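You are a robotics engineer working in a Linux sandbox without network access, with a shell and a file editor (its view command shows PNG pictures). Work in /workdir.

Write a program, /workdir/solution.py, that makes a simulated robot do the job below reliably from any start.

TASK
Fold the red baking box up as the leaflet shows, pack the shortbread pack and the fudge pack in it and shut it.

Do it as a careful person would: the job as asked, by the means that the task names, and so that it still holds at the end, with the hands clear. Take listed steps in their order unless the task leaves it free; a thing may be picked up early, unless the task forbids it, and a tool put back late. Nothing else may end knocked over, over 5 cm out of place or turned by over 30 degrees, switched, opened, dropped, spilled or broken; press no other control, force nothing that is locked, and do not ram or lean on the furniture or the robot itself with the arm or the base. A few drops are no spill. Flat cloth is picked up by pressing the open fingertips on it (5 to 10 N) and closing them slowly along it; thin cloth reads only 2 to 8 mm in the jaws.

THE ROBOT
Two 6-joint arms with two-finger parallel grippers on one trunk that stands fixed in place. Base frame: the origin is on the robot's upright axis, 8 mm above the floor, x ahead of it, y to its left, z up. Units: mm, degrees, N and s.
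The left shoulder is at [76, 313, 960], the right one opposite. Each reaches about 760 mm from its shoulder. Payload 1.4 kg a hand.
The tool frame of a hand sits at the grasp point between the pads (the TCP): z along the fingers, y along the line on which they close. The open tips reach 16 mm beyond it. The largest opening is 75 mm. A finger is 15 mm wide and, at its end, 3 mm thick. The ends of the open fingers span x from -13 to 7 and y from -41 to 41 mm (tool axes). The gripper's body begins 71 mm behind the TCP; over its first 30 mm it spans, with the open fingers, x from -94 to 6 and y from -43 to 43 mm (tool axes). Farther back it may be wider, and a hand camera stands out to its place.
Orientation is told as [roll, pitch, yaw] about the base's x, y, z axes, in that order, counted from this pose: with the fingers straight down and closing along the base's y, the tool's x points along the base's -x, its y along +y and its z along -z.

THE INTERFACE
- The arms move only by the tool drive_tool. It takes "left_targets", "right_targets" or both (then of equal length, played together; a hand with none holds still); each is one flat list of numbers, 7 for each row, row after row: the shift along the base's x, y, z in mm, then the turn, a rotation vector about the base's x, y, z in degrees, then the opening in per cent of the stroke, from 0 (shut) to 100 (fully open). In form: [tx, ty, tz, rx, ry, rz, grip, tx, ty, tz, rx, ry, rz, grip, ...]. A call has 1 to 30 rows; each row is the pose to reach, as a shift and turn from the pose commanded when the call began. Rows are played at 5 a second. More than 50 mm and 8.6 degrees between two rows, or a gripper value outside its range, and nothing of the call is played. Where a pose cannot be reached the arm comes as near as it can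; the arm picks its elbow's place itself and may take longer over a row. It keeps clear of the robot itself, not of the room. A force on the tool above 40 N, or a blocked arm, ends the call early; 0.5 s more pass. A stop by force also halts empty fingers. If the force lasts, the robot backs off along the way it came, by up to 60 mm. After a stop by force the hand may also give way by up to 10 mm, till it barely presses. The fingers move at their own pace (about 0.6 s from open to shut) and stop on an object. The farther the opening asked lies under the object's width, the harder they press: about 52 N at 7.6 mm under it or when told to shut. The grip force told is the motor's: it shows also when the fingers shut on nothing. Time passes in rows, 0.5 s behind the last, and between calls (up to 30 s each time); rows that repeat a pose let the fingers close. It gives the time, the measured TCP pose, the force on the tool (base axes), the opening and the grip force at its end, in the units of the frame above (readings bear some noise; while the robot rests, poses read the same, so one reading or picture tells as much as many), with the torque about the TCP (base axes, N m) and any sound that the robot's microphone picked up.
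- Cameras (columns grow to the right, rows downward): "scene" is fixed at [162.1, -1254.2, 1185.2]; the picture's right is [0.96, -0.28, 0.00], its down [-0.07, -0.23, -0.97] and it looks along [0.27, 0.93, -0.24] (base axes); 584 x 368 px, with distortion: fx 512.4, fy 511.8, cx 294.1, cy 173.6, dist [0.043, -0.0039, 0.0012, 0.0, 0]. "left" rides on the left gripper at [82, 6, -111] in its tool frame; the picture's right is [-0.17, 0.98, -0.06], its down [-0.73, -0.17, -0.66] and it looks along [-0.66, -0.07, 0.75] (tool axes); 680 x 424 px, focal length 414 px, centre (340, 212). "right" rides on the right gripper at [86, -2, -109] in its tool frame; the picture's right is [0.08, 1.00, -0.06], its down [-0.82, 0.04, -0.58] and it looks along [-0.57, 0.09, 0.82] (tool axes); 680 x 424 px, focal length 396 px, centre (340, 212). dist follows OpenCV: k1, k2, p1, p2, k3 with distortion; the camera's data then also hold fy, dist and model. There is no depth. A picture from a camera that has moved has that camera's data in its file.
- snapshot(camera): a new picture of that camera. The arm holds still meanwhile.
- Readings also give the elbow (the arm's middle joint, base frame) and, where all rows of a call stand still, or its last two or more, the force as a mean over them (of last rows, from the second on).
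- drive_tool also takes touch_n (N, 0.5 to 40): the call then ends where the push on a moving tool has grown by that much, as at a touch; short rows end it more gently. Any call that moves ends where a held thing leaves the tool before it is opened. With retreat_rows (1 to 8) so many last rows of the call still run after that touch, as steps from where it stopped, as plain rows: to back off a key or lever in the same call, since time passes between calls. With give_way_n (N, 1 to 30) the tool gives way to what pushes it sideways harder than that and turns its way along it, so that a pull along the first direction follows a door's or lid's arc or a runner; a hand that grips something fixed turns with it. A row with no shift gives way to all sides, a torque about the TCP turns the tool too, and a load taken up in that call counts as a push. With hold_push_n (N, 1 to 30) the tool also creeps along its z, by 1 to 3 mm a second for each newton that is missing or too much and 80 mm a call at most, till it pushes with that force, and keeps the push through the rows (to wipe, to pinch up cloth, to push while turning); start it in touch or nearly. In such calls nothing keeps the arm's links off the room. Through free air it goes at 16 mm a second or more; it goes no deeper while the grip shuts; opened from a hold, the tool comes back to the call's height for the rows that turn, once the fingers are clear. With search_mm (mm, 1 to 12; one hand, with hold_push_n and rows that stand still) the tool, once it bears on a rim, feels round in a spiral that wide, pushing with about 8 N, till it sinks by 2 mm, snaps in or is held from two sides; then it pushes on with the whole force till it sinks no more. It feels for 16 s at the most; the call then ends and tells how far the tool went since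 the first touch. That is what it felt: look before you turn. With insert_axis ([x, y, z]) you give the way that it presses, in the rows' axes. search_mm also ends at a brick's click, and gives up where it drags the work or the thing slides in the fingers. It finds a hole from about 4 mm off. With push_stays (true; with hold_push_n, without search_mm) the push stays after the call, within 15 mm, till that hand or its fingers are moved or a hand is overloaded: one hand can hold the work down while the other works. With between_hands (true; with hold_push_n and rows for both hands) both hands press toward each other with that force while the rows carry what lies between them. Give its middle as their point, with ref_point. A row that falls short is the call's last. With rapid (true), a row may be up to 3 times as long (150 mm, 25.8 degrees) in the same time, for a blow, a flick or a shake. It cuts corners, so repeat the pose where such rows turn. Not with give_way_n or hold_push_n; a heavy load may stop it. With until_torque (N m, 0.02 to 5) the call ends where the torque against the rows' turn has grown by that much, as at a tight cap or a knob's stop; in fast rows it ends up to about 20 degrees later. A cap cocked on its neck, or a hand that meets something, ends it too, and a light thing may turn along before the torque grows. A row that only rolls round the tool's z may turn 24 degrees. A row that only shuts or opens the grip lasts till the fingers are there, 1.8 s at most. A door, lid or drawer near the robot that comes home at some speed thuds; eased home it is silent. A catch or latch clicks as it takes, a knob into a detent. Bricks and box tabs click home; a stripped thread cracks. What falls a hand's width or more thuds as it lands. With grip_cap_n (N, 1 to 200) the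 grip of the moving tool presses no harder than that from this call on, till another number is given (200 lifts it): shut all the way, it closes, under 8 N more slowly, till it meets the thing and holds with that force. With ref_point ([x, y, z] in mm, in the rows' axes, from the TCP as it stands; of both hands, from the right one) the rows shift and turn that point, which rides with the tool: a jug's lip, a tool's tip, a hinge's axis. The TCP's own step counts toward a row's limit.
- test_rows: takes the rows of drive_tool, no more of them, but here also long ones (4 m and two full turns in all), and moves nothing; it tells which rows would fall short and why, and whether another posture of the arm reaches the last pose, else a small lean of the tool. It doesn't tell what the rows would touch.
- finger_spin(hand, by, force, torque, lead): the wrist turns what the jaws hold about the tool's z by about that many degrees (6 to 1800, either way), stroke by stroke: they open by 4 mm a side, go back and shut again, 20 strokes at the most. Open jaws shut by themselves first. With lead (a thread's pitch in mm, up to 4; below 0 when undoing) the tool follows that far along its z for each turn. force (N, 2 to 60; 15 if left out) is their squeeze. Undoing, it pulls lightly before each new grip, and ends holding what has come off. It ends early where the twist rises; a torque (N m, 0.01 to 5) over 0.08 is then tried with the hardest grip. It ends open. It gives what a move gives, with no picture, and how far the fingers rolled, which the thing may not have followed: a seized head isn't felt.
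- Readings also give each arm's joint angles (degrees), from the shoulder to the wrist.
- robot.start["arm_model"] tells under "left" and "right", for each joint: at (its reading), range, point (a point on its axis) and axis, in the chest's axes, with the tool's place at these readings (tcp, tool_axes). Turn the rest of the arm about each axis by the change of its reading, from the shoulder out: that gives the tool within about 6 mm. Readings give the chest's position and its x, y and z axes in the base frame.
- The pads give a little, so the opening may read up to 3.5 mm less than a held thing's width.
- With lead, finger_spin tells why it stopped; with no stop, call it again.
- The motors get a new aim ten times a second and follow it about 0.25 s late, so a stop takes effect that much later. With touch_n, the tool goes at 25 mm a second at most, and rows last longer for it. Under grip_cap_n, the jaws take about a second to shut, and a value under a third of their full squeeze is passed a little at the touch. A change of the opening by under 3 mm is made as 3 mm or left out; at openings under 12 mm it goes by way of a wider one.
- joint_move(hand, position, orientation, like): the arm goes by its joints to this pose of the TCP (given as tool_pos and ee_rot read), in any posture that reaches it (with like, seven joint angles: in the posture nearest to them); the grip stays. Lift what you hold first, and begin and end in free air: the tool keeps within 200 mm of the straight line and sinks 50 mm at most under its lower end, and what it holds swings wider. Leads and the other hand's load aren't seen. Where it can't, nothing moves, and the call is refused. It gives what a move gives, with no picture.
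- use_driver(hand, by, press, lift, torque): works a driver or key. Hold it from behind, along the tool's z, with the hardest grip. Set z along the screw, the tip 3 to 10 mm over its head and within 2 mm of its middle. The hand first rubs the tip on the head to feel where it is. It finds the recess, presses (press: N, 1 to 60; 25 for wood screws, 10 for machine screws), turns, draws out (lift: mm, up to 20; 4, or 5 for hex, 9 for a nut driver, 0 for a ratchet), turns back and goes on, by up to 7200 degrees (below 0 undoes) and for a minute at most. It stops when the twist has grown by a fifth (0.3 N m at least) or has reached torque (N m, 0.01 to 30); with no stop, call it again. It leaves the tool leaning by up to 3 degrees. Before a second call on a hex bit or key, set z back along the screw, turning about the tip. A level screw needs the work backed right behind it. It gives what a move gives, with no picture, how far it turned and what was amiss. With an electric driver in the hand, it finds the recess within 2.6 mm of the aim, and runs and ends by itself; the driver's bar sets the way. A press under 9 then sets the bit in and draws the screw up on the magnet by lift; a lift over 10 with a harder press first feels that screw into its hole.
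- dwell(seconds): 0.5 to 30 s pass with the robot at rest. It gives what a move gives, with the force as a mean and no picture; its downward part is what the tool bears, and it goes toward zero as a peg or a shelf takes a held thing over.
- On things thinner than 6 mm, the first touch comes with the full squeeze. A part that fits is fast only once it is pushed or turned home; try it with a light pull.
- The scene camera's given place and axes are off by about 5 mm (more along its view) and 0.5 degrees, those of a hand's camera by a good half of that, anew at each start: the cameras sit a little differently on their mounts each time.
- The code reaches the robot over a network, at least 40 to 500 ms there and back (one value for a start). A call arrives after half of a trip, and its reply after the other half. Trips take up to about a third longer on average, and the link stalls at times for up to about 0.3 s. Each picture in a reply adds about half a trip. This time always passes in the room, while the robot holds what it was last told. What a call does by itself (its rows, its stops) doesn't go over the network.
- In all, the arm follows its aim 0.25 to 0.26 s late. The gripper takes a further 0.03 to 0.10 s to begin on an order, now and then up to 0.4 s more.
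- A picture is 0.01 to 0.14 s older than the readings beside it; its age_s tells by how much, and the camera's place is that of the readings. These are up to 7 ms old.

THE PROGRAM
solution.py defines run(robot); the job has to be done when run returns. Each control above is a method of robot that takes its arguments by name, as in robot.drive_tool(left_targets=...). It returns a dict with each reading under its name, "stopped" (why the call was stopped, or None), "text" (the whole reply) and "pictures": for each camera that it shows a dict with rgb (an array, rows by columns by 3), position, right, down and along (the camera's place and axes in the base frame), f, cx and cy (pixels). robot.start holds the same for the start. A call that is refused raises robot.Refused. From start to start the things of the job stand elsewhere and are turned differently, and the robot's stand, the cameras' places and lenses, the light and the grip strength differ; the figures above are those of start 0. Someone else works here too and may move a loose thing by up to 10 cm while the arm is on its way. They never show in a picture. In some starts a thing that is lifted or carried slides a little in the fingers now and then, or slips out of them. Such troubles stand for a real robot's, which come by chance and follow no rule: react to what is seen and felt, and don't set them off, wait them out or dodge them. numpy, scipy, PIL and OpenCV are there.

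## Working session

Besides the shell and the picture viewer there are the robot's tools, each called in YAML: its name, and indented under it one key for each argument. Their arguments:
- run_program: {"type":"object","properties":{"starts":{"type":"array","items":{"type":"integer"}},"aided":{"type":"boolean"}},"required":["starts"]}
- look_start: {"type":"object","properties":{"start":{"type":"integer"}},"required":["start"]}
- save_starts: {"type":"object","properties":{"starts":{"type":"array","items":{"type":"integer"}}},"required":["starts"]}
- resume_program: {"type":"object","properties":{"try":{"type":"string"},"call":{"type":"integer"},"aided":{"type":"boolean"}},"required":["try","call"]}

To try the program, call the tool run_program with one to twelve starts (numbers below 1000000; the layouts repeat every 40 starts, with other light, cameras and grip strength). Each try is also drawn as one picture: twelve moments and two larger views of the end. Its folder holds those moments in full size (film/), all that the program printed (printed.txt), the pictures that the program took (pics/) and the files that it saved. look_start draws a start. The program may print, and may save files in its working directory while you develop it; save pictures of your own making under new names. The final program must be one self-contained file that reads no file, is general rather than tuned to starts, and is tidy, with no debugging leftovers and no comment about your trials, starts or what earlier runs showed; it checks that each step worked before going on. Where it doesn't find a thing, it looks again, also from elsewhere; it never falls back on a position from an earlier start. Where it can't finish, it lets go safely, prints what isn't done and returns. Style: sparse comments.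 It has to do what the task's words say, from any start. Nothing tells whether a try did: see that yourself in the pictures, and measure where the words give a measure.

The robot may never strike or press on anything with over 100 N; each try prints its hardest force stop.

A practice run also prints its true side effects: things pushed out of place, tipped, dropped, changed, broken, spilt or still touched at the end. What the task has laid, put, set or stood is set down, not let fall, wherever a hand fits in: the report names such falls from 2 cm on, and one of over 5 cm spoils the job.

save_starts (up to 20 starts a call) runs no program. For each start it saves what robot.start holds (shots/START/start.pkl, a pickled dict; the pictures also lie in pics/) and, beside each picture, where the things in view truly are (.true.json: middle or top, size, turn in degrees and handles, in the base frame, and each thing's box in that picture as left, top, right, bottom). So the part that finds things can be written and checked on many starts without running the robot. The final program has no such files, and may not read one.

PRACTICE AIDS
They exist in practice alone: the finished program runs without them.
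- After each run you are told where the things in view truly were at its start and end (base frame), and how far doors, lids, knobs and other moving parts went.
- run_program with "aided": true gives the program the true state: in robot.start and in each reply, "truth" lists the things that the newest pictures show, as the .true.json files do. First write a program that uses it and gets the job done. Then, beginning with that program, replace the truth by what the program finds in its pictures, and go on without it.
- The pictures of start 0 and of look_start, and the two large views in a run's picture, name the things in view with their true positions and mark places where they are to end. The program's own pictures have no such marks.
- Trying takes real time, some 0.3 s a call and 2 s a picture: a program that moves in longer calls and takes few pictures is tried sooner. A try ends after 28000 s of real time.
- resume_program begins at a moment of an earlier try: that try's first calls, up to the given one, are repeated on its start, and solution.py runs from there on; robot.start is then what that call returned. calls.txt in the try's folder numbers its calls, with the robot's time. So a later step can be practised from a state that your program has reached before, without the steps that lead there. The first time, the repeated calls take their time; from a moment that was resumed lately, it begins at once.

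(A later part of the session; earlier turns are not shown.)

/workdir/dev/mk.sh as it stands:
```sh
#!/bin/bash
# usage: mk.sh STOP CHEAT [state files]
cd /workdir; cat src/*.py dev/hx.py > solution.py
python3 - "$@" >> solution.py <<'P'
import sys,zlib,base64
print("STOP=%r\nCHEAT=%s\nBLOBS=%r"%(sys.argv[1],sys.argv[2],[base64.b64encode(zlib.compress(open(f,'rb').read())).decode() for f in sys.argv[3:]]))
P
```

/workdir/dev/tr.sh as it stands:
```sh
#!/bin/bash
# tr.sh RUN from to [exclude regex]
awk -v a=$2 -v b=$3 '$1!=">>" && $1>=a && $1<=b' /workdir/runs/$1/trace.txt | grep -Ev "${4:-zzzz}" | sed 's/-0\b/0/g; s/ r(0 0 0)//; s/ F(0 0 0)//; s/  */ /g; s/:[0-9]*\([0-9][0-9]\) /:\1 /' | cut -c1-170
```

View /workdir/dev/a.png

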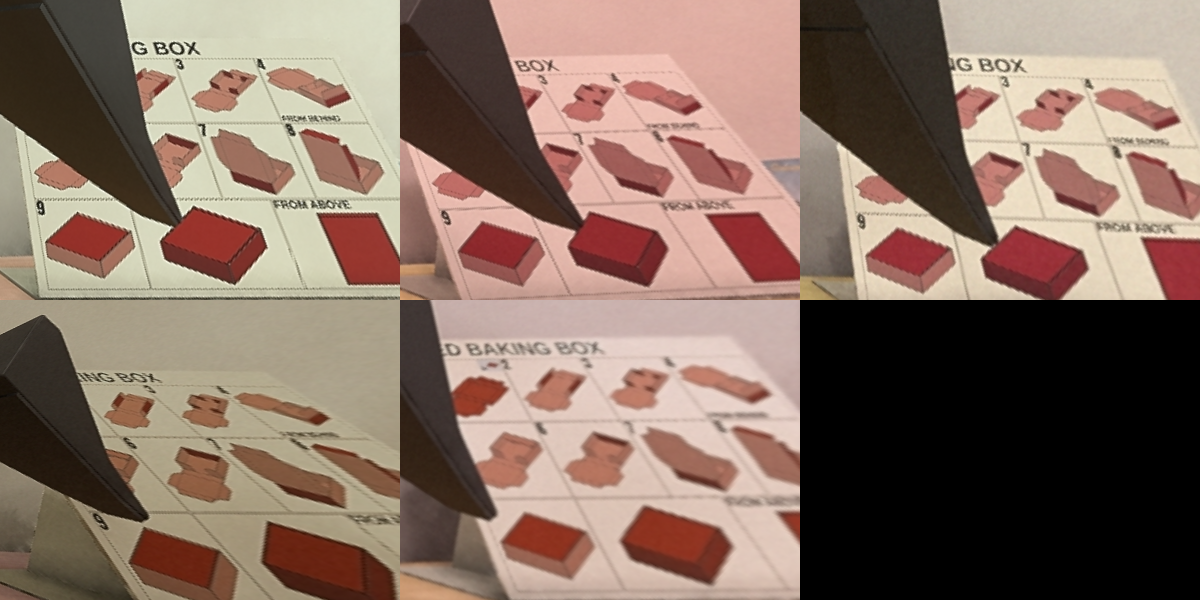

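```bash
cd /workdir && dev/mk.sh none 0; for r in 079_start62:408 079_start66:439; do dev/tr.sh ${r%:*} ${r#*:} $((${r#*:}+26)) | grep -E "spot|draw|close|pick:" | cut -c1-110; done
```

```text
408 spot#68 fudge pack_in:49 (1 0 -1) (397 58 753)
411 spot#69 shortbread pick:72 (-3 1 0) (539 -513 750)
413 pick:86 r (-134 543 29) e(0 1 0) F(0 0 -1) |2 w75/0 
414 pick:88 r (-134 540 3) e(0 -2 0) F(0 0 -1) |3 w75/0 
415 close_on:16 r (-133 542 2) e(1 1 0) F(0 0 -1) |4 w51/0 
416 close_on:16 r (-136 540 5) e(-2 -1 2) F(0 0 -1) |1 w27/0 
417 close_on:16 r (-133 542 4) e(1 1 1) F(0 0 -1) |3 w21/0 
418 pick:92 r (-133 542 4) e(0 0 0) |3 w75/0 
419 withdraw:45 r (-137 542 84) e(-4 0 6) r(1 1 0) F(0 0 -1) |4 w75/0 
421 spot#70 shortbread pick:72 (-2 4 0) (472 -551 750)
423 spot#71 shortbread pick:72 (-3 3 0) (472 -551 750)
425 pick:86 r (-66 577 28) e(1 0 1) |10 w75/0 
426 pick:88 r (-67 577 4) e(0 0 3) F(0 0 -1) |3 w75/0 
427 close_on:16 r (-66 578 0) e(1 0 -1) F(0 0 -1) |10 w51/14 
428 withdraw:45 r (-67 576 61) e(0 -2 -7) F(0 0 2) |4 w51/13 
439 spot#74 fudge pack_in:49 (3 1 0) (385 -58 750)
442 spot#75 shortbread pick:72 (2 -1 0) (515 442 747)
444 pick:86 l (144 466 28) e(1 0 1) |2 w75/0 
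445 pick:88 l (145 467 2) e(1 0 1) |3 w75/0 
446 close_on:16 l (145 468 2) e(1 1 0) |3 w48/0 
447 close_on:16 l (141 464 1) e(-2 -2 -1) r(0 1 0) |7 w24/0 
448 close_on:16 l (147 469 4) e(3 3 3) r(0 -1 0) F(0 0 -1) |4 w21/0 
449 pick:92 l (150 471 7) e(3 2 2) r(0 -1 0) |5 w75/0 
450 withdraw:45 l (146 467 75) e(-1 -2 -3) |2 w75/0 
452 spot#76 shortbread pick:72 (1 3 1) (575 492 747)
456 spot#77 shortbread pick:72 (2 -1 0) (575 492 747)
458 pick:86 l (206 513 32) e(1 -1 2) F(0 0 -1) |1 w75/0 
459 pick:88 l (205 514 5) e(0 1 1) |3 w75/0 
460 close_on:16 l (203 512 3) e(-2 -2 -1) |10 w53/9 
461 withdraw:45 l (201 514 59) e(-4 0 -8) r(0 1 0) F(0 0 2) |7 w52/9 
```

run_program:
  starts: [69,70,71,72,73,74,75,76,77,78,79,80]
  aided: true

```text
start 69: the program ran to its end; ended at 900 s after 475 calls; force stops 0; side effects: none; picture: runs/080_start69/film.png
truly, at the start (base frame, mm): red baking box middle [478.0, -158.0, 732.0], turned 33.0 degrees; shortbread pack middle [680.0, 261.0, 741.0], turned -33.0 degrees; red baking box inside top [477.0, -157.0, 734.0], turned 33.0 degrees; fudge pack middle [505.0, -435.0, 741.0], turned -109.0 degrees; red baking box left side middle [386.0, -219.0, 732.0], turned to 0.0 degrees (shut 90.0, open 0.0); red baking box left front ear middle [450.0, -317.0, 732.0], turned to -0.0 degrees (shut 90.0, open 0.0); red baking box left back ear middle [323.0, -122.0, 732.0], turned to 0.0 degrees (shut 90.0, open 0.0); red baking box front wall middle [542.0, -255.0, 732.0], turned to -0.0 degrees (shut 90.0, open 0.0); red baking box back wall middle [415.0, -61.0, 732.0], turned to -0.0 degrees (shut 90.0, open 0.0); red baking box wall top middle [556.0, -278.0, 732.0], turned to -0.0 degrees (shut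 90.0, open 0.0); red baking box inner wall middle [571.0, -301.0, 732.0], turned to 0.0 degrees (shut 90.0, open 0.0); red baking box left lid wing middle [268.0, -21.0, 732.0], turned to 0.0 degrees (shut 90.0, open 0.0); red baking box right side middle [571.0, -98.0, 732.0], turned to 0.0 degrees (shut 90.0, open 0.0); red baking box lid middle [354.0, 31.0, 732.0], turned to -0.0 degrees (shut 90.0, open 0.0); red baking box right front ear middle [635.0, -196.0, 732.0], turned to -0.0 degrees (shut 90.0, open 0.0); red baking box right back ear middle [508.0, -1.0, 732.0], turned to 0.0 degrees (shut 90.0, open 0.0)
truly, at the end (base frame, mm): red baking box middle [389.0, -25.0, 732.0], turned 1.0 degrees; shortbread pack middle [391.0, 18.0, 744.0], turned 1.0 degrees; red baking box inside top [389.0, -23.0, 734.0], turned 1.0 degrees; fudge pack middle [389.0, -55.0, 744.0], turned -179.0 degrees; red baking box wall top middle [391.0, -114.0, 780.0], turned to 90.4 degrees (shut 90.0, open 0.0); red baking box front wall middle [392.0, -117.0, 756.0], turned to 89.4 degrees (shut 90.0, open 0.0); red baking box inner wall middle [391.0, -110.0, 757.0], turned to 88.8 degrees (shut 90.0, open 0.0); red baking box lid flap middle [391.0, -105.0, 760.0], turned to 86.7 degrees (shut 90.0, open 0.0); red baking box right front ear middle [449.0, -112.0, 757.0], turned to 89.6 degrees (shut 90.0, open 0.0); red baking box back wall middle [387.0, 68.0, 756.0], turned to 87.4 degrees (shut 90.0, open 0.0); red baking box right back ear middle [447.0, 65.0, 757.0], turned to 89.4 degrees (shut 90.0, open 0.0); red baking box lid middle [389.0, -18.0, 780.0], turned to 92.9 degrees (shut 90.0, open 0.0); red baking box left side middle [303.0, -27.0, 756.0], turned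 to 89.2 degrees (shut 90.0, open 0.0); red baking box left lid wing middle [308.0, -23.0, 761.0], turned to 93.4 degrees (shut 90.0, open 0.0)
truly, parts that move: red baking box left side turns from 90 (shut) to 0 (open) degrees: 0 at the start, 0 to 161.1 on the way, 89.2 at the end; red baking box left front ear turns from 90 (shut) to 0 (open) degrees: -0 at the start, -77.9 to 172 on the way, 89.6 at the end; red baking box left back ear turns from 90 (shut) to 0 (open) degrees: 0 at the start, -77.9 to 170.9 on the way, 89.4 at the end; red baking box front wall turns from 90 (shut) to 0 (open) degrees: -0 at the start, -0.1 to 90.5 on the way, 89.4 at the end; red baking box back wall turns from 90 (shut) to 0 (open) degrees: -0 at the start, -0 to 90.5 on the way, 87.4 at the end; red baking box wall top turns from 90 (shut) to 0 (open) degrees: -0 at the start, -0 to 97.3 on the way, 90.4 at the end; red baking box inner wall turns from 90 (shut) to 0 (open) degrees: 0 at the start, 0 to 109.5 on the way, 88.8 at the end; red baking box left lid wing turns from 90 (shut) to 0 (open) degrees: 0 at the start, 0 to 172 on the way, 93.4 at the end

start 70: the program ran to its end; ended at 840 s after 501 calls; force stops 0; side effects: none; picture: runs/080_start70/film.png
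truly, at the start (base frame, mm): red baking box middle [347.0, -151.0, 739.0], turned -15.0 degrees; shortbread pack middle [422.0, 306.0, 748.0], turned -102.0 degrees; red baking box inside top [347.0, -149.0, 741.0], turned -15.0 degrees; fudge pack middle [504.0, -311.0, 748.0], turned 106.0 degrees; red baking box left lid wing middle [309.0, 97.0, 739.0], turned to 0.0 degrees (shut 90.0, open 0.0); red baking box lid middle [405.0, 68.0, 739.0], turned to 0.0 degrees (shut 90.0, open 0.0); red baking box left back ear middle [270.0, -11.0, 739.0], turned to 0.0 degrees (shut 90.0, open 0.0); red baking box lid flap middle [432.0, 170.0, 739.0], turned to 0.0 degrees (shut 90.0, open 0.0); red baking box front wall middle [317.0, -263.0, 739.0], turned to -0.0 degrees (shut 90.0, open 0.0); red baking box wall top middle [310.0, -289.0, 739.0], turned to -0.0 degrees (shut 90.0, open 0.0); red baking box back wall middle [377.0, -39.0, 739.0], turned to -0.0 degrees (shut 90.0, open 0.0); red baking box inner wall middle [303.0, -315.0, 739.0], turned to 0.0 degrees (shut 90.0, open 0.0); red baking box left front ear middle [210.0, -236.0, 739.0], turned to -0.0 degrees (shut 90.0, open 0.0); red baking box right front ear middle [423.0, -293.0, 739.0], turned to -0.0 degrees (shut 90.0, open 0.0); red baking box left side middle [240.0, -123.0, 739.0], turned to 0.0 degrees (shut 90.0, open 0.0); red baking box right lid wing middle [503.0, 45.0, 739.0], turned to 0.0 degrees (shut 90.0, open 0.0)
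truly, at the end (base frame, mm): red baking box middle [383.0, -38.0, 739.0], turned -3.0 degrees; shortbread pack middle [385.0, 1.0, 751.0], turned 177.0 degrees; red baking box inside top [383.0, -37.0, 741.0], turned -3.0 degrees; fudge pack middle [381.0, -67.0, 751.0], turned 177.0 degrees; red baking box wall top middle [378.0, -127.0, 787.0], turned to 89.7 degrees (shut 90.0, open 0.0); red baking box front wall middle [377.0, -130.0, 763.0], turned to 89.4 degrees (shut 90.0, open 0.0); red baking box inner wall middle [378.0, -123.0, 764.0], turned to 89.4 degrees (shut 90.0, open 0.0); red baking box lid flap middle [378.0, -118.0, 767.0], turned to 86.9 degrees (shut 90.0, open 0.0); red baking box right front ear middle [435.0, -130.0, 764.0], turned to 89.6 degrees (shut 90.0, open 0.0); red baking box left back ear middle [329.0, 54.0, 764.0], turned to 89.4 degrees (shut 90.0, open 0.0); red baking box back wall middle [389.0, 54.0, 763.0], turned to 87.4 degrees (shut 90.0, open 0.0); red baking box right back ear middle [448.0, 46.0, 764.0], turned to 89.4 degrees (shut 90.0, open 0.0); red baking box lid middle [383.0, -31.0, 787.0], turned to 92.7 degrees (shut 90.0, open 0.0); red baking box left side middle [296.0, -33.0, 763.0], turned to 89.2 degrees (shut 90.0, open 0.0); red baking box left lid wing middle [302.0, -30.0, 768.0], turned to 92.2 degrees (shut 90.0, open 0.0); red baking box right side middle [470.0, -44.0, 763.0], turned to 89.2 degrees (shut 90.0, open 0.0)
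truly, parts that move: red baking box left lid wing turns from 90 (shut) to 0 (open) degrees: 0 at the start, 0 to 172 on the way, 92.2 at the end; red baking box lid turns from 90 (shut) to 0 (open) degrees: 0 at the start, -2.2 to 92.7 on the way, 92.7 at the end; red baking box left back ear turns from 90 (shut) to 0 (open) degrees: 0 at the start, -72.5 to 170.4 on the way, 89.4 at the end; red baking box lid flap turns from 90 (shut) to 0 (open) degrees: 0 at the start, 0 to 113.4 on the way, 86.9 at the end; red baking box front wall turns from 90 (shut) to 0 (open) degrees: -0 at the start, -0 to 90.5 on the way, 89.4 at the end; red baking box wall top turns from 90 (shut) to 0 (open) degrees: -0 at the start, -0 to 97.5 on the way, 89.7 at the end; red baking box back wall turns from 90 (shut) to 0 (open) degrees: -0 at the start, -0 to 90.5 on the way, 87.4 at the end; red baking box inner wall turns from 90 (shut) to 0 (open) degrees: 0 at the start, 0 to 110 on the way, 89.4 at the end

start 71: the program ran to its end; ended at 1000 s after 537 calls; force stops 0; side effects: none; picture: runs/080_start71/film.png
truly, at the start (base frame, mm): red baking box middle [533.0, -102.0, 745.0], turned 20.0 degrees; shortbread pack middle [535.0, -393.0, 753.0], turned 30.0 degrees; red baking box inside top [532.0, -100.0, 746.0], turned 20.0 degrees; fudge pack middle [395.0, 384.0, 753.0], turned 3.0 degrees; red baking box left lid wing middle [361.0, 81.0, 745.0], turned to 0.0 degrees (shut 90.0, open 0.0); red baking box lid flap middle [422.0, 211.0, 745.0], turned to 0.0 degrees (shut 90.0, open 0.0); red baking box lid middle [457.0, 111.0, 745.0], turned to 0.0 degrees (shut 90.0, open 0.0); red baking box left back ear middle [390.0,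 -30.0, 745.0], turned to 0.0 degrees (shut 90.0, open 0.0); red baking box back wall middle [494.0, 7.0, 745.0], turned to -0.0 degrees (shut 90.0, open 0.0); red baking box right lid wing middle [551.0, 148.0, 745.0], turned to 0.0 degrees (shut 90.0, open 0.0); red baking box left side middle [429.0, -139.0, 745.0], turned to 0.0 degrees (shut 90.0, open 0.0); red baking box right back ear middle [599.0, 44.0, 745.0], turned to 0.0 degrees (shut 90.0, open 0.0); red baking box left front ear middle [468.0, -250.0, 745.0], turned to -0.0 degrees (shut 90.0, open 0.0); red baking box right side middle [637.0, -65.0, 745.0], turned to 0.0 degrees (shut 90.0, open 0.0)
truly, at the end (base frame, mm): red baking box middle [388.0, -26.0, 745.0], turned 2.0 degrees; shortbread pack middle [388.0, -53.0, 756.0], turned 2.0 degrees; fudge pack middle [385.0, 15.0, 756.0], turned 2.0 degrees; red baking box wall top middle [392.0, -114.0, 793.0], turned to 90.0 degrees (shut 90.0, open 0.0); red baking box front wall middle [392.0, -117.0, 769.0], turned to 89.4 degrees (shut 90.0, open 0.0); red baking box inner wall middle [391.0, -110.0, 769.0], turned to 89.2 degrees (shut 90.0, open 0.0); red baking box lid flap middle [391.0, -106.0, 772.0], turned to 86.8 degrees (shut 90.0, open 0.0); red baking box right front ear middle [449.0, -112.0, 769.0], turned to 89.6 degrees (shut 90.0, open 0.0); red baking box back wall middle [385.0, 67.0, 769.0], turned to 87.4 degrees (shut 90.0, open 0.0); red baking box right back ear middle [445.0, 65.0, 769.0], turned to 89.4 degrees (shut 90.0, open 0.0); red baking box lid middle [388.0, -19.0, 792.0], turned to 92.8 degrees (shut 90.0, open 0.0); red baking box left side middle [302.0, -29.0, 769.0], turned to 89.2 degrees (shut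 90.0, open 0.0)
truly, parts that move: red baking box left lid wing turns from 90 (shut) to 0 (open) degrees: 0 at the start, 0 to 172 on the way, 94.5 at the end; red baking box lid flap turns from 90 (shut) to 0 (open) degrees: 0 at the start, 0 to 115.3 on the way, 86.8 at the end; red baking box lid turns from 90 (shut) to 0 (open) degrees: 0 at the start, -1.6 to 92.8 on the way, 92.8 at the end; red baking box left back ear turns from 90 (shut) to 0 (open) degrees: 0 at the start, -45 to 170.2 on the way, 89.4 at the end; red baking box back wall turns from 90 (shut) to 0 (open) degrees: -0 at the start, -0 to 90.5 on the way, 87.4 at the end; red baking box right lid wing turns from 90 (shut) to 0 (open) degrees: 0 at the start, 0 to 172 on the way, 93 at the end; red baking box left side turns from 90 (shut) to 0 (open) degrees: 0 at the start, 0 to 152.4 on the way, 89.2 at the end; red baking box right back ear turns from 90 (shut) to 0 (open) degrees: 0 at the start, -42.4 to 171.7 on the way, 89.4 at the end

start 72: the program ran to its end; ended at 871 s after 490 calls; force stops 0; side effects: none; picture: runs/080_start72/film.png
truly, at the start (base frame, mm): red baking box middle [538.0, 75.0, 744.0], turned 27.0 degrees; shortbread pack middle [349.0, 531.0, 752.0], turned 178.0 degrees; red baking box inside top [538.0, 76.0, 745.0], turned 27.0 degrees; fudge pack middle [704.0, -253.0, 752.0], turned 168.0 degrees; red baking box left lid wing middle [344.0, 232.0, 744.0], turned to 0.0 degrees (shut 90.0, open 0.0); red baking box lid middle [434.0, 276.0, 744.0], turned to 0.0 degrees (shut 90.0, open 0.0); red baking box lid flap middle [386.0, 370.0, 744.0], turned to 0.0 degrees (shut 90.0, open 0.0); red baking box left back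 ear middle [387.0, 126.0, 744.0], turned to 0.0 degrees (shut 90.0, open 0.0); red baking box back wall middle [485.0, 178.0, 744.0], turned to -0.0 degrees (shut 90.0, open 0.0); red baking box right lid wing middle [522.0, 325.0, 744.0], turned to 0.0 degrees (shut 90.0, open 0.0); red baking box right back ear middle [584.0, 228.0, 744.0], turned to 0.0 degrees (shut 90.0, open 0.0); red baking box left side middle [440.0, 24.0, 744.0], turned to 0.0 degrees (shut 90.0, open 0.0); red baking box right side middle [637.0, 126.0, 744.0], turned to 0.0 degrees (shut 90.0, open 0.0); red baking box left front ear middle [494.0, -80.0, 744.0], turned to -0.0 degrees (shut 90.0, open 0.0); red baking box front wall middle [592.0, -28.0, 744.0], turned to -0.0 degrees (shut 90.0, open 0.0)
truly, at the end (base frame, mm): red baking box middle [383.0, -33.0, 744.0], turned 0.0 degrees; shortbread pack middle [382.0, 8.0, 755.0], turned 180.0 degrees; red baking box inside top [383.0, -31.0, 745.0], turned 0.0 degrees; fudge pack middle [382.0, -63.0, 755.0], turned 179.0 degrees; red baking box wall top middle [383.0, -121.0, 792.0], turned to 89.6 degrees (shut 90.0, open 0.0); red baking box front wall middle [383.0, -125.0, 768.0], turned to 89.4 degrees (shut 90.0, open 0.0); red baking box inner wall middle [383.0, -117.0, 768.0], turned to 89.5 degrees (shut 90.0, open 0.0); red baking box lid flap middle [383.0, -113.0, 771.0], turned to 87.5 degrees (shut 90.0, open 0.0); red baking box right front ear middle [441.0, -121.0, 768.0], turned to 89.6 degrees (shut 90.0, open 0.0); red baking box back wall middle [384.0, 60.0, 768.0], turned to 88.1 degrees (shut 90.0, open 0.0); red baking box left back ear middle [324.0, 56.0, 768.0], turned to 89.8 degrees (shut 90.0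, open 0.0); red baking box right back ear middle [444.0, 55.0, 768.0], turned to 89.4 degrees (shut 90.0, open 0.0); red baking box lid middle [384.0, -26.0, 791.0], turned to 92.3 degrees (shut 90.0, open 0.0); red baking box left side middle [297.0, -32.0, 768.0], turned to 89.2 degrees (shut 90.0, open 0.0); red baking box left lid wing middle [303.0, -29.0, 772.0], turned to 93.1 degrees (shut 90.0, open 0.0)
truly, parts that move: red baking box left lid wing turns from 90 (shut) to 0 (open) degrees: 0 at the start, 0 to 172 on the way, 93.1 at the end; red baking box lid turns from 90 (shut) to 0 (open) degrees: 0 at the start, -2.2 to 92.3 on the way, 92.3 at the end; red baking box lid flap turns from 90 (shut) to 0 (open) degrees: 0 at the start, 0 to 119.3 on the way, 87.5 at the end; red baking box left back ear turns from 90 (shut) to 0 (open) degrees: 0 at the start, -78.2 to 172 on the way, 89.8 at the end; red baking box back wall turns from 90 (shut) to 0 (open) degrees: -0 at the start, -0 to 90.5 on the way, 88.1 at the end; red baking box right lid wing turns from 90 (shut) to 0 (open) degrees: 0 at the start, 0 to 172 on the way, 92.6 at the end; red baking box right back ear turns from 90 (shut) to 0 (open) degrees: 0 at the start, -31 to 172 on the way, 89.4 at the end; red baking box left side turns from 90 (shut) to 0 (open) degrees: 0 at the start, 0 to 161.3 on the way, 89.2 at the end

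start 73: the program ran to its end; ended at 910 s after 459 calls; force stops 1, the hardest at 69 N; side effects: baking box lid is still touched; picture: runs/080_start73/film.png
truly, at the start (base frame, mm): red baking box middle [432.0, -251.0, 734.0], turned -8.0 degrees; shortbread pack middle [352.0, -558.0, 742.0], turned 0.0 degrees; red baking box inside top [432.0, -249.0, 735.0], turned -8.0 degrees; fudge pack middle [577.0, 216.0, 742.0], turned 25.0 degrees; red baking box left front ear middle [307.0, -353.0, 734.0], turned to -0.0 degrees (shut 90.0, open 0.0); red baking box inner wall middle [409.0, -419.0, 734.0], turned to 0.0 degrees (shut 90.0, open 0.0); red baking box wall top middle [413.0, -393.0, 734.0], turned to -0.0 degrees (shut 90.0, open 0.0); red baking box front wall middle [417.0, -366.0, 734.0], turned to -0.0 degrees (shut 90.0, open 0.0); red baking box left side middle [322.0, -236.0, 734.0], turned to 0.0 degrees (shut 90.0, open 0.0); red baking box right front ear middle [526.0, -382.0, 734.0], turned to -0.0 degrees (shut 90.0, open 0.0); red baking box right side middle [542.0, -266.0, 734.0], turned to 0.0 degrees (shut 90.0, open 0.0); red baking box left back ear middle [338.0, -122.0, 734.0], turned to 0.0 degrees (shut 90.0, open 0.0); red baking box back wall middle [448.0, -136.0, 734.0], turned to -0.0 degrees (shut 90.0, open 0.0); red baking box right back ear middle [557.0, -151.0, 734.0], turned to 0.0 degrees (shut 90.0, open 0.0); red baking box lid flap middle [476.0, 78.0, 734.0], turned to 0.0 degrees (shut 90.0, open 0.0); red baking box left lid wing middle [363.0, -10.0, 734.0], turned to 0.0 degrees (shut 90.0, open 0.0)
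truly, at the end (base frame, mm): red baking box middle [393.0, -28.0, 734.0], turned 0.0 degrees; shortbread pack middle [395.0, -58.0, 745.0], turned 1.0 degrees; red baking box inside top [393.0, -26.0, 735.0], turned 0.0 degrees; fudge pack middle [393.0, 12.0, 745.0], turned 0.0 degrees; red baking box back wall middle [393.0, 64.0, 758.0], turned to 90.0 degrees (shut 90.0, open 0.0); red baking box wall top middle [394.0, -117.0, 782.0], turned to 89.7 degrees (shut 90.0, open 0.0); red baking box inner wall middle [394.0, -113.0, 758.0], turned to 89.4 degrees (shut 90.0, open 0.0); red baking box lid flap middle [394.0, -109.0, 756.0], turned to 88.0 degrees (shut 90.0, open 0.0); red baking box front wall middle [394.0, -120.0, 758.0], turned to 89.4 degrees (shut 90.0, open 0.0); red baking box lid middle [393.0, -23.0, 779.0], turned to 92.2 degrees (shut 90.0, open 0.0); red baking box right back ear middle [453.0, 61.0, 758.0], turned to 89.6 degrees (shut 90.0, open 0.0); red baking box right front ear middle [451.0, -116.0, 758.0], turned to 89.6 degrees (shut 90.0, open 0.0); red baking box right lid wing middle [474.0, -25.0, 760.0], turned to 94.1 degrees (shut 90.0, open 0.0); red baking box left side middle [307.0, -28.0, 758.0], turned to 89.5 degrees (shut 90.0, open 0.0); red baking box right side middle [480.0, -28.0, 758.0], turned to 89.4 degrees (shut 90.0, open 0.0)
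truly, parts that move: red baking box left front ear turns from 90 (shut) to 0 (open) degrees: -0 at the start, -76.7 to 170.5 on the way, 89.6 at the end; red baking box inner wall turns from 90 (shut) to 0 (open) degrees: 0 at the start, 0 to 105.5 on the way, 89.4 at the end; red baking box wall top turns from 90 (shut) to 0 (open) degrees: -0 at the start, -0 to 97.4 on the way, 89.7 at the end; red baking box front wall turns from 90 (shut) to 0 (open) degrees: -0 at the start, -0.1 to 90.5 on the way, 89.4 at the end; red baking box left side turns from 90 (shut) to 0 (open) degrees: 0 at the start, 0 to 161 on the way, 89.5 at the end; red baking box right front ear turns from 90 (shut) to 0 (open) degrees: -0 at the start, -32.2 to 171.7 on the way, 89.6 at the end; red baking box right side turns from 90 (shut) to 0 (open) degrees: 0 at the start, 0 to 148.8 on the way, 89.4 at the end; red baking box left back ear turns from 90 (shut) to 0 (open) degrees: 0 at the start, -76.7 to 172 on the way, 89.8 at the end

start 74: the program ran to its end; ended at 1104 s after 586 calls; force stops 0; side effects: none; picture: runs/080_start74/film.png
truly, at the start (base frame, mm): red baking box middle [507.0, -44.0, 736.0], turned 12.0 degrees; shortbread pack middle [558.0, 357.0, 745.0], turned 112.0 degrees; red baking box inside top [507.0, -42.0, 738.0], turned 12.0 degrees; fudge pack middle [683.0, -332.0, 745.0], turned -37.0 degrees; red baking box lid flap middle [437.0, 281.0, 736.0], turned to 0.0 degrees (shut 90.0, open 0.0); red baking box left lid wing middle [360.0, 159.0, 736.0], turned to 0.0 degrees (shut 90.0, open 0.0); red baking box lid middle [460.0, 177.0, 736.0], turned to 0.0 degrees (shut 90.0, open 0.0); red baking box left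 front ear middle [424.0, -182.0, 736.0], turned to -0.0 degrees (shut 90.0, open 0.0)
truly, at the end (base frame, mm): red baking box middle [404.0, -28.0, 736.0], turned 1.0 degrees; shortbread pack middle [402.0, 12.0, 748.0], turned -179.0 degrees; red baking box inside top [404.0, -27.0, 738.0], turned 1.0 degrees; fudge pack middle [400.0, -59.0, 748.0], turned 2.0 degrees; red baking box wall top middle [406.0, -117.0, 784.0], turned to 90.4 degrees (shut 90.0, open 0.0); red baking box front wall middle [406.0, -120.0, 760.0], turned to 89.4 degrees (shut 90.0, open 0.0); red baking box inner wall middle [406.0, -113.0, 761.0], turned to 88.8 degrees (shut 90.0, open 0.0); red baking box lid flap middle [406.0, -109.0, 763.0], turned to 86.6 degrees (shut 90.0, open 0.0); red baking box right front ear middle [464.0, -115.0, 761.0], turned to 89.6 degrees (shut 90.0, open 0.0); red baking box back wall middle [402.0, 64.0, 760.0], turned to 87.4 degrees (shut 90.0, open 0.0); red baking box right back ear middle [462.0, 62.0, 760.0], turned to 89.4 degrees (shut 90.0, open 0.0); red baking box left side middle [317.0, -30.0, 760.0], turned to 90.0 degrees (shut 90.0, open 0.0); red baking box left lid wing middle [324.0, -26.0, 765.0], turned to 95.0 degrees (shut 90.0, open 0.0); red baking box lid middle [404.0, -21.0, 783.0], turned to 93.1 degrees (shut 90.0, open 0.0)
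truly, parts that move: red baking box lid flap turns from 90 (shut) to 0 (open) degrees: 0 at the start, 0 to 108.6 on the way, 86.6 at the end; red baking box left lid wing turns from 90 (shut) to 0 (open) degrees: 0 at the start, 0 to 172 on the way, 95 at the end; red baking box lid turns from 90 (shut) to 0 (open) degrees: 0 at the start, -1.4 to 93.1 on the way, 93.1 at the end; red baking box left front ear turns from 90 (shut) to 0 (open) degrees: -0 at the start, -78.9 to 170.5 on the way, 89.6 at the end; red baking box left side turns from 90 (shut) to 0 (open) degrees: 0 at the start, 0 to 161.3 on the way, 90 at the end; red baking box wall top turns from 90 (shut) to 0 (open) degrees: -0 at the start, -0 to 97.5 on the way, 90.4 at the end; red baking box front wall turns from 90 (shut) to 0 (open) degrees: -0 at the start, -0.1 to 90.5 on the way, 89.4 at the end; red baking box inner wall turns from 90 (shut) to 0 (open) degrees: 0 at the start, 0 to 109.2 on the way, 88.8 at the end

start 75: the program ran to its end; ended at 884 s after 515 calls; force stops 0; side effects: none; picture: runs/080_start75/film.png
truly, at the start (base frame, mm): red baking box middle [325.0, -255.0, 732.0], turned -13.0 degrees; shortbread pack middle [572.0, 162.0, 740.0], turned 87.0 degrees; red baking box inside top [326.0, -254.0, 733.0], turned -13.0 degrees; fudge pack middle [230.0, -519.0, 740.0], turned -127.0 degrees; red baking box front wall middle [298.0, -368.0, 732.0], turned to -0.0 degrees (shut 90.0, open 0.0); red baking box wall top middle [292.0, -394.0, 732.0], turned to -0.0 degrees (shut 90.0, open 0.0); red baking box inner wall middle [286.0, -421.0, 732.0], turned to 0.0 degrees (shut 90.0, open 0.0); red baking box left front ear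 middle [190.0, -344.0, 732.0], turned to -0.0 degrees (shut 90.0, open 0.0); red baking box left side middle [218.0, -229.0, 732.0], turned to 0.0 degrees (shut 90.0, open 0.0); red baking box right front ear middle [405.0, -395.0, 732.0], turned to -0.0 degrees (shut 90.0, open 0.0); red baking box right side middle [433.0, -281.0, 732.0], turned to 0.0 degrees (shut 90.0, open 0.0); red baking box back wall middle [352.0, -143.0, 732.0], turned to -0.0 degrees (shut 90.0, open 0.0); red baking box left back ear middle [244.0, -117.0, 732.0], turned to 0.0 degrees (shut 90.0, open 0.0); red baking box right back ear middle [459.0, -169.0, 732.0], turned to 0.0 degrees (shut 90.0, open 0.0); red baking box lid flap middle [402.0, 68.0, 732.0], turned to 0.0 degrees (shut 90.0, open 0.0); red baking box lid middle [378.0, -35.0, 732.0], turned to 0.0 degrees (shut 90.0, open 0.0)
truly, at the end (base frame, mm): red baking box middle [387.0, -23.0, 732.0], turned 0.0 degrees; shortbread pack middle [389.0, 18.0, 743.0], turned 180.0 degrees; red baking box inside top [387.0, -21.0, 733.0], turned 0.0 degrees; fudge pack middle [385.0, -52.0, 743.0], turned 0.0 degrees; red baking box wall top middle [386.0, -111.0, 780.0], turned to 89.9 degrees (shut 90.0, open 0.0); red baking box front wall middle [386.0, -115.0, 756.0], turned to 89.4 degrees (shut 90.0, open 0.0); red baking box inner wall middle [386.0, -107.0, 756.0], turned to 89.2 degrees (shut 90.0, open 0.0); red baking box lid flap middle [386.0, -103.0, 759.0], turned to 87.1 degrees (shut 90.0, open 0.0); red baking box right front ear middle [444.0, -112.0, 756.0], turned to 89.6 degrees (shut 90.0, open 0.0); red baking box back wall middle [387.0, 70.0, 756.0], turned to 87.7 degrees (shut 90.0, open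 0.0); red baking box right back ear middle [447.0, 65.0, 756.0], turned to 90.6 degrees (shut 90.0, open 0.0); red baking box lid middle [387.0, -16.0, 779.0], turned to 92.6 degrees (shut 90.0, open 0.0); christmas card middle [670.0, -673.0, 771.0], turned -152.0 degrees; red baking box left side middle [300.0, -22.0, 756.0], turned to 89.2 degrees (shut 90.0, open 0.0); red baking box left lid wing middle [305.0, -18.0, 761.0], turned to 91.8 degrees (shut 90.0, open 0.0)
truly, parts that move: red baking box front wall turns from 90 (shut) to 0 (open) degrees: -0 at the start, -0.1 to 90.5 on the way, 89.4 at the end; red baking box wall top turns from 90 (shut) to 0 (open) degrees: -0 at the start, -0 to 97.2 on the way, 89.9 at the end; red baking box inner wall turns from 90 (shut) to 0 (open) degrees: 0 at the start, 0 to 107.5 on the way, 89.2 at the end; red baking box left front ear turns from 90 (shut) to 0 (open) degrees: -0 at the start, -77.3 to 172 on the way, 89.6 at the end; red baking box left side turns from 90 (shut) to 0 (open) degrees: 0 at the start, 0 to 161.1 on the way, 89.2 at the end; red baking box right front ear turns from 90 (shut) to 0 (open) degrees: -0 at the start, -50.8 to 168.4 on the way, 89.6 at the end; red baking box right side turns from 90 (shut) to 0 (open) degrees: 0 at the start, 0 to 152.7 on the way, 89.2 at the end; red baking box back wall turns from 90 (shut) to 0 (open) degrees: -0 at the start, -0 to 90.5 on the way, 87.7 at the end

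start 76: the program ran to its end; ended at 965 s after 530 calls; force stops 0; side effects: none; picture: runs/080_start76/film.png
truly, at the start (base frame, mm): red baking box middle [374.0, -107.0, 738.0], turned 18.0 degrees; shortbread pack middle [538.0, -323.0, 747.0], turned 76.0 degrees; red baking box inside top [373.0, -106.0, 740.0], turned 18.0 degrees; fudge pack middle [430.0, 373.0, 747.0], turned -48.0 degrees; red baking box right lid wing middle [400.0, 142.0, 738.0], turned to 0.0 degrees (shut 90.0, open 0.0); red baking box lid middle [305.0, 108.0, 738.0], turned to 0.0 degrees (shut 90.0, open 0.0); red baking box lid flap middle [273.0, 209.0, 738.0], turned to 0.0 degrees (shut 90.0, open 0.0); red baking box right back ear middle [444.0, 36.0, 738.0], turned to 0.0 degrees (shut 90.0, open 0.0); red baking box back wall middle [338.0, 3.0, 738.0], turned to -0.0 degrees (shut 90.0, open 0.0); red baking box left lid wing middle [208.0, 81.0, 738.0], turned to 0.0 degrees (shut 90.0, open 0.0); red baking box left back ear middle [233.0, -31.0, 738.0], turned to 0.0 degrees (shut 90.0, open 0.0); red baking box right side middle [479.0, -74.0, 738.0], turned to 0.0 degrees (shut 90.0, open 0.0); red baking box left front ear middle [304.0, -253.0, 738.0], turned to -0.0 degrees (shut 90.0, open 0.0); red baking box left side middle [268.0, -141.0, 738.0], turned to 0.0 degrees (shut 90.0, open 0.0); leaflet middle [707.0, 35.0, 869.0], turned -81.0 degrees; red baking box inner wall middle [425.0, -269.0, 738.0], turned to 0.0 degrees (shut 90.0, open 0.0)
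truly, at the end (base frame, mm): red baking box middle [390.0, -26.0, 738.0], turned 5.0 degrees; shortbread pack middle [392.0, -56.0, 750.0], turned 6.0 degrees; fudge pack middle [384.0, 13.0, 750.0], turned 5.0 degrees; red baking box wall top middle [398.0, -115.0, 786.0], turned to 90.3 degrees (shut 90.0, open 0.0); red baking box front wall middle [399.0, -118.0, 762.0], turned to 89.4 degrees (shut 90.0, open 0.0); red baking box inner wall middle [398.0, -111.0, 763.0], turned to 88.8 degrees (shut 90.0, open 0.0); red baking box lid flap middle [398.0, -106.0, 766.0], turned to 87.1 degrees (shut 90.0, open 0.0); red baking box right front ear middle [456.0, -109.0, 763.0], turned to 89.6 degrees (shut 90.0, open 0.0); red baking box back wall middle [382.0, 66.0, 762.0], turned to 87.6 degrees (shut 90.0, open 0.0); christmas card middle [719.0, -500.0, 797.0], turned -53.0 degrees; red baking box right back ear middle [442.0, 66.0, 763.0], turned to 91.4 degrees (shut 90.0, open 0.0); red baking box left side middle [304.0, -34.0, 762.0], turned to 89.2 degrees (shut 90.0, open 0.0); red baking box left lid wing middle [309.0, -30.0, 767.0], turned to 93.8 degrees (shut 90.0, open 0.0); red baking box lid middle [390.0, -19.0, 786.0], turned to 92.5 degrees (shut 90.0, open 0.0)
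truly, parts that move: red baking box right lid wing turns from 90 (shut) to 0 (open) degrees: 0 at the start, 0 to 172 on the way, 95.7 at the end; red baking box lid turns from 90 (shut) to 0 (open) degrees: 0 at the start, -1.2 to 92.5 on the way, 92.5 at the end; red baking box lid flap turns from 90 (shut) to 0 (open) degrees: 0 at the start, 0 to 109 on the way, 87.1 at the end; red baking box right back ear turns from 90 (shut) to 0 (open) degrees: 0 at the start, -42.1 to 172 on the way, 91.4 at the end; red baking box back wall turns from 90 (shut) to 0 (open) degrees: -0 at the start, -0 to 90.6 on the way, 87.6 at the end; red baking box left lid wing turns from 90 (shut) to 0 (open) degrees: 0 at the start, 0 to 172 on the way, 93.8 at the end; red baking box left back ear turns from 90 (shut) to 0 (open) degrees: 0 at the start, -61.5 to 172 on the way, 91.2 at the end; red baking box right side turns from 90 (shut) to 0 (open) degrees: 0 at the start, 0 to 151.1 on the way, 89.2 at the end

start 77: the program ran to its end; ended at 182 s after 91 calls; force stops 0; side effects: none; picture: runs/080_start77/film.png
truly, at the start (base frame, mm): red baking box middle [498.0, -283.0, 740.0], turned -179.0 degrees; shortbread pack middle [693.0, 124.0, 749.0], turned 48.0 degrees; red baking box inside top [498.0, -285.0, 742.0], turned -179.0 degrees; fudge pack middle [419.0, -684.0, 749.0], turned 137.0 degrees; red baking box right side middle [387.0, -285.0, 740.0], turned to 0.0 degrees (shut 90.0, open 0.0); red baking box right back ear middle [389.0, -400.0, 740.0], turned to 0.0 degrees (shut 90.0, open 0.0); red baking box right front ear middle [386.0, -168.0, 740.0], turned to -0.0 degrees (shut 90.0, open 0.0); red baking box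 right lid wing middle [401.0, -514.0, 740.0], turned to 0.0 degrees (shut 90.0, open 0.0); red baking box back wall middle [500.0, -399.0, 740.0], turned to -0.0 degrees (shut 90.0, open 0.0); red baking box front wall middle [496.0, -168.0, 740.0], turned to -0.0 degrees (shut 90.0, open 0.0); red baking box wall top middle [496.0, -140.0, 740.0], turned to -0.0 degrees (shut 90.0, open 0.0); red baking box inner wall middle [496.0, -113.0, 740.0], turned to 0.0 degrees (shut 90.0, open 0.0); red baking box lid middle [501.0, -510.0, 740.0], turned to 0.0 degrees (shut 90.0, open 0.0); red baking box left side middle [609.0, -282.0, 740.0], turned to 0.0 degrees (shut 90.0, open 0.0)
truly, at the end (base frame, mm): red baking box middle [404.0, 36.0, 740.0], turned 180.0 degrees; shortbread pack middle [693.0, 124.0, 749.0], turned 48.0 degrees; red baking box inside top [404.0, 34.0, 742.0], turned 180.0 degrees; fudge pack middle [343.0, -690.0, 749.0], turned 138.0 degrees; red baking box left front ear middle [516.0, 153.0, 740.0], turned to 0.0 degrees (shut 90.0, open 0.0); red baking box left side middle [515.0, 35.0, 740.0], turned to 0.1 degrees (shut 90.0, open 0.0); red baking box inner wall middle [405.0, 206.0, 740.0], turned to 0.2 degrees (shut 90.0, open 0.0); red baking box wall top middle [405.0, 179.0, 740.0], turned to -0.2 degrees (shut 90.0, open 0.0); red baking box lid flap middle [403.0, -296.0, 740.0], turned to 0.1 degrees (shut 90.0, open 0.0); red baking box front wall middle [405.0, 152.0, 740.0], turned to 0.0 degrees (shut 90.0, open 0.0); red baking box left back ear middle [514.0, -80.0, 740.0], turned to 0.0 degrees (shut 90.0, open 0.0); red baking box right lid wing middle [303.0, -193.0, 740.0], turned to 0.1 degrees (shut 90.0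, open 0.0); red baking box lid middle [403.0, -190.0, 740.0], turned to 0.0 degrees (shut 90.0, open 0.0); red baking box left lid wing middle [504.0, -194.0, 740.0], turned to 0.1 degrees (shut 90.0, open 0.0); red baking box right front ear middle [295.0, 154.0, 740.0], turned to 0.0 degrees (shut 90.0, open 0.0); red baking box back wall middle [404.0, -80.0, 740.0], turned to -0.0 degrees (shut 90.0, open 0.0)
truly, parts that move: red baking box right side turns from 90 (shut) to 0 (open) degrees: 0 at the start, 0 to 0 on the way, 0 at the end; red baking box right back ear turns from 90 (shut) to 0 (open) degrees: 0 at the start, 0 to 0 on the way, 0 at the end; red baking box right front ear turns from 90 (shut) to 0 (open) degrees: -0 at the start, -0 to -0 on the way, 0 at the end; red baking box right lid wing turns from 90 (shut) to 0 (open) degrees: 0 at the start, 0 to 0.1 on the way, 0.1 at the end; red baking box back wall turns from 90 (shut) to 0 (open) degrees: -0 at the start, -0 to -0 on the way, -0 at the end; red baking box front wall turns from 90 (shut) to 0 (open) degrees: -0 at the start, -0 to -0 on the way, 0 at the end; red baking box wall top turns from 90 (shut) to 0 (open) degrees: -0 at the start, -0.2 to 0.1 on the way, -0.2 at the end; red baking box inner wall turns from 90 (shut) to 0 (open) degrees: 0 at the start, 0 to 0.2 on the way, 0.2 at the end

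start 78: the program ran to its end; ended at 929 s after 540 calls; force stops 0; side effects: none; picture: runs/080_start78/film.png
truly, at the start (base frame, mm): red baking box middle [381.0, -35.0, 745.0], turned -168.0 degrees; shortbread pack middle [319.0, -560.0, 754.0], turned -161.0 degrees; red baking box inside top [381.0, -37.0, 747.0], turned -168.0 degrees; fudge pack middle [427.0, 222.0, 754.0], turned 168.0 degrees; red baking box right front ear middle [248.0, 56.0, 745.0], turned to -0.0 degrees (shut 90.0, open 0.0); red baking box front wall middle [356.0, 78.0, 745.0], turned to -0.0 degrees (shut 90.0, open 0.0); red baking box right side middle [273.0, -58.0, 745.0], turned to 0.0 degrees (shut 90.0, open 0.0); red baking box wall top middle [351.0, 105.0, 745.0], turned to -0.0 degrees (shut 90.0, open 0.0); red baking box inner wall middle [345.0, 131.0, 745.0], turned to 0.0 degrees (shut 90.0, open 0.0); red baking box left front ear middle [464.0, 103.0, 745.0], turned to -0.0 degrees (shut 90.0, open 0.0); red baking box right lid wing middle [331.0, -281.0, 745.0], turned to 0.0 degrees (shut 90.0, open 0.0); red baking box right back ear middle [297.0, -171.0, 745.0], turned to 0.0 degrees (shut 90.0, open 0.0); red baking box left side middle [489.0, -12.0, 745.0], turned to 0.0 degrees (shut 90.0, open 0.0); red baking box back wall middle [405.0, -148.0, 745.0], turned to -0.0 degrees (shut 90.0, open 0.0); red baking box lid flap middle [451.0, -360.0, 745.0], turned to 0.0 degrees (shut 90.0, open 0.0); red baking box left back ear middle [513.0, -124.0, 745.0], turned to 0.0 degrees (shut 90.0, open 0.0)
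truly, at the end (base frame, mm): red baking box wall top middle [380.0, 117.0, 793.0], turned to 89.6 degrees (shut 90.0, open 0.0); leaflet middle [685.0, -328.0, 876.0], turned -90.0 degrees; red baking box front wall middle [380.0, 120.0, 769.0], turned to 89.4 degrees (shut 90.0, open 0.0); red baking box inner wall middle [380.0, 113.0, 770.0], turned to 89.5 degrees (shut 90.0, open 0.0); red baking box lid flap middle [381.0, 109.0, 771.0], turned to 86.2 degrees (shut 90.0, open 0.0); red baking box back wall middle [390.0, -64.0, 769.0], turned to 87.4 degrees (shut 90.0, open 0.0); red baking box lid middle [385.0, 22.0, 792.0], turned to 93.5 degrees (shut 90.0, open 0.0); christmas card middle [709.0, -633.0, 804.0], turned -57.0 degrees; christmas card middle [594.0, -763.0, 811.0], turned -132.0 degrees; red baking box right side middle [298.0, 24.0, 769.0], turned to 89.5 degrees (shut 90.0, open 0.0); red baking box right lid wing middle [304.0, 20.0, 773.0], turned to 92.6 degrees (shut 90.0, open 0.0); red baking box left side middle [471.0, 33.0, 769.0], turned to 89.5 degrees (shut 90.0, open 0.0); red baking box left lid wing middle [466.0, 29.0, 773.0], turned to 93.2 degrees (shut 90.0, open 0.0)
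truly, parts that move: red baking box right front ear turns from 90 (shut) to 0 (open) degrees: -0 at the start, -72.2 to 172 on the way, 89.6 at the end; red baking box front wall turns from 90 (shut) to 0 (open) degrees: -0 at the start, -0.1 to 90.5 on the way, 89.4 at the end; red baking box right side turns from 90 (shut) to 0 (open) degrees: 0 at the start, 0 to 160.6 on the way, 89.5 at the end; red baking box wall top turns from 90 (shut) to 0 (open) degrees: -0 at the start, -0 to 96.9 on the way, 89.6 at the end; red baking box inner wall turns from 90 (shut) to 0 (open) degrees: 0 at the start, 0 to 109.8 on the way, 89.5 at the end; red baking box left front ear turns from 90 (shut) to 0 (open) degrees: -0 at the start, -27.9 to 169.7 on the way, 89.6 at the end; red baking box right lid wing turns from 90 (shut) to 0 (open) degrees: 0 at the start, 0 to 172 on the way, 92.6 at the end; red baking box right back ear turns from 90 (shut) to 0 (open) degrees: 0 at the start, -72.1 to 172 on the way, 89.4 at the end

start 79: the program ran to its end; ended at 1048 s after 562 calls; force stops 0; side effects: none; picture: runs/080_start79/film.png
truly, at the start (base frame, mm): red baking box middle [365.0, -101.0, 749.0], turned 17.0 degrees; shortbread pack middle [518.0, -302.0, 757.0], turned 32.0 degrees; red baking box inside top [365.0, -99.0, 750.0], turned 17.0 degrees; fudge pack middle [431.0, 444.0, 757.0], turned -142.0 degrees; red baking box lid flap middle [271.0, 218.0, 749.0], turned to 0.0 degrees (shut 90.0, open 0.0); red baking box left front ear middle [293.0, -245.0, 749.0], turned to -0.0 degrees (shut 90.0, open 0.0); red baking box inner wall middle [414.0, -264.0, 749.0], turned to 0.0 degrees (shut 90.0, open 0.0); red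 baking box wall top middle [406.0, -238.0, 749.0], turned to -0.0 degrees (shut 90.0, open 0.0); red baking box right lid wing middle [396.0, 148.0, 749.0], turned to 0.0 degrees (shut 90.0, open 0.0); red baking box lid middle [301.0, 116.0, 749.0], turned to 0.0 degrees (shut 90.0, open 0.0); red baking box front wall middle [398.0, -212.0, 749.0], turned to -0.0 degrees (shut 90.0, open 0.0); red baking box left lid wing middle [203.0, 90.0, 749.0], turned to 0.0 degrees (shut 90.0, open 0.0); red baking box left side middle [259.0, -132.0, 749.0], turned to 0.0 degrees (shut 90.0, open 0.0)
truly, at the end (base frame, mm): red baking box middle [385.0, -25.0, 749.0], turned 0.0 degrees; shortbread pack middle [387.0, -54.0, 760.0], turned 0.0 degrees; fudge pack middle [382.0, 15.0, 760.0], turned 180.0 degrees; red baking box wall top middle [385.0, -113.0, 797.0], turned to 90.3 degrees (shut 90.0, open 0.0); red baking box front wall middle [385.0, -116.0, 773.0], turned to 89.4 degrees (shut 90.0, open 0.0); red baking box inner wall middle [385.0, -109.0, 773.0], turned to 88.9 degrees (shut 90.0, open 0.0); red baking box lid flap middle [385.0, -105.0, 775.0], turned to 86.5 degrees (shut 90.0, open 0.0); red baking box right front ear middle [443.0, -113.0, 773.0], turned to 89.6 degrees (shut 90.0, open 0.0); red baking box back wall middle [386.0, 68.0, 773.0], turned to 87.4 degrees (shut 90.0, open 0.0); red baking box right back ear middle [445.0, 64.0, 773.0], turned to 89.4 degrees (shut 90.0, open 0.0); red baking box lid middle [385.0, -18.0, 796.0], turned to 93.1 degrees (shut 90.0, open 0.0); red baking box left side middle [299.0, -24.0, 773.0], turned to 90.1 degrees (shut 90.0, open 0.0)
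truly, parts that move: red baking box lid flap turns from 90 (shut) to 0 (open) degrees: 0 at the start, 0 to 117.9 on the way, 86.5 at the end; red baking box left front ear turns from 90 (shut) to 0 (open) degrees: -0 at the start, -78.9 to 172 on the way, 89.6 at the end; red baking box inner wall turns from 90 (shut) to 0 (open) degrees: 0 at the start, 0 to 107.7 on the way, 88.9 at the end; red baking box wall top turns from 90 (shut) to 0 (open) degrees: -0 at the start, -0 to 97.5 on the way, 90.3 at the end; red baking box right lid wing turns from 90 (shut) to 0 (open) degrees: 0 at the start, 0 to 172 on the way, 94.6 at the end; red baking box lid turns from 90 (shut) to 0 (open) degrees: 0 at the start, -1.4 to 93.1 on the way, 93.1 at the end; red baking box front wall turns from 90 (shut) to 0 (open) degrees: -0 at the start, -0.1 to 90.5 on the way, 89.4 at the end; red baking box left lid wing turns from 90 (shut) to 0 (open) degrees: 0 at the start, 0 to 172 on the way, 95.1 at the end

start 80: the program ran to its end; ended at 999 s after 585 calls; force stops 0; side effects: none; picture: runs/080_start80/film.png
truly, at the start (base frame, mm): red baking box middle [497.0, -27.0, 734.0], turned 0.0 degrees; shortbread pack middle [393.0, 477.0, 742.0], turned 127.0 degrees; red baking box inside top [497.0, -25.0, 735.0], turned 0.0 degrees; fudge pack middle [668.0, -286.0, 742.0], turned 125.0 degrees; red baking box lid flap middle [498.0, 306.0, 734.0], turned to 0.0 degrees (shut 90.0, open 0.0); red baking box left lid wing middle [397.0, 203.0, 734.0], turned to 0.0 degrees (shut 90.0, open 0.0); red baking box inner wall middle [496.0, -197.0, 734.0], turned to 0.0 degrees (shut 90.0, open 0.0); red baking box left front ear middle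 [386.0, -144.0, 734.0], turned to -0.0 degrees (shut 90.0, open 0.0); red baking box wall top middle [496.0, -170.0, 734.0], turned to -0.0 degrees (shut 90.0, open 0.0); red baking box lid middle [497.0, 200.0, 734.0], turned to 0.0 degrees (shut 90.0, open 0.0)
truly, at the end (base frame, mm): red baking box middle [389.0, -26.0, 734.0], turned 3.0 degrees; shortbread pack middle [391.0, 13.0, 745.0], turned -178.0 degrees; red baking box inside top [388.0, -25.0, 735.0], turned 3.0 degrees; fudge pack middle [389.0, -55.0, 745.0], turned -178.0 degrees; red baking box wall top middle [393.0, -115.0, 782.0], turned to 89.9 degrees (shut 90.0, open 0.0); red baking box front wall middle [393.0, -118.0, 758.0], turned to 89.4 degrees (shut 90.0, open 0.0); red baking box inner wall middle [392.0, -111.0, 758.0], turned to 89.2 degrees (shut 90.0, open 0.0); red baking box lid flap middle [392.0, -107.0, 762.0], turned to 86.8 degrees (shut 90.0, open 0.0); red baking box right front ear middle [450.0, -112.0, 758.0], turned to 89.6 degrees (shut 90.0, open 0.0); red baking box back wall middle [384.0, 66.0, 758.0], turned to 87.4 degrees (shut 90.0, open 0.0); red baking box right back ear middle [444.0, 65.0, 758.0], turned to 89.4 degrees (shut 90.0, open 0.0); red baking box lid middle [388.0, -19.0, 782.0], turned to 92.9 degrees (shut 90.0, open 0.0); red baking box left side middle [302.0, -30.0, 758.0], turned to 89.2 degrees (shut 90.0, open 0.0)
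truly, parts that move: red baking box lid flap turns from 90 (shut) to 0 (open) degrees: 0 at the start, 0 to 117.4 on the way, 86.8 at the end; red baking box left lid wing turns from 90 (shut) to 0 (open) degrees: 0 at the start, 0 to 172 on the way, 93.8 at the end; red baking box inner wall turns from 90 (shut) to 0 (open) degrees: 0 at the start, 0 to 108 on the way, 89.2 at the end; red baking box left front ear turns from 90 (shut) to 0 (open) degrees: -0 at the start, -77.3 to 172 on the way, 89.6 at the end; red baking box wall top turns from 90 (shut) to 0 (open) degrees: -0 at the start, -0 to 97.3 on the way, 89.9 at the end; red baking box lid turns from 90 (shut) to 0 (open) degrees: 0 at the start, -2.2 to 92.9 on the way, 92.9 at the end; red baking box left back ear turns from 90 (shut) to 0 (open) degrees: 0 at the start, -77.3 to 172 on the way, 89.4 at the end; red baking box front wall turns from 90 (shut) to 0 (open) degrees: -0 at the start, -0.1 to 90.5 on the way, 89.4 at the end
```

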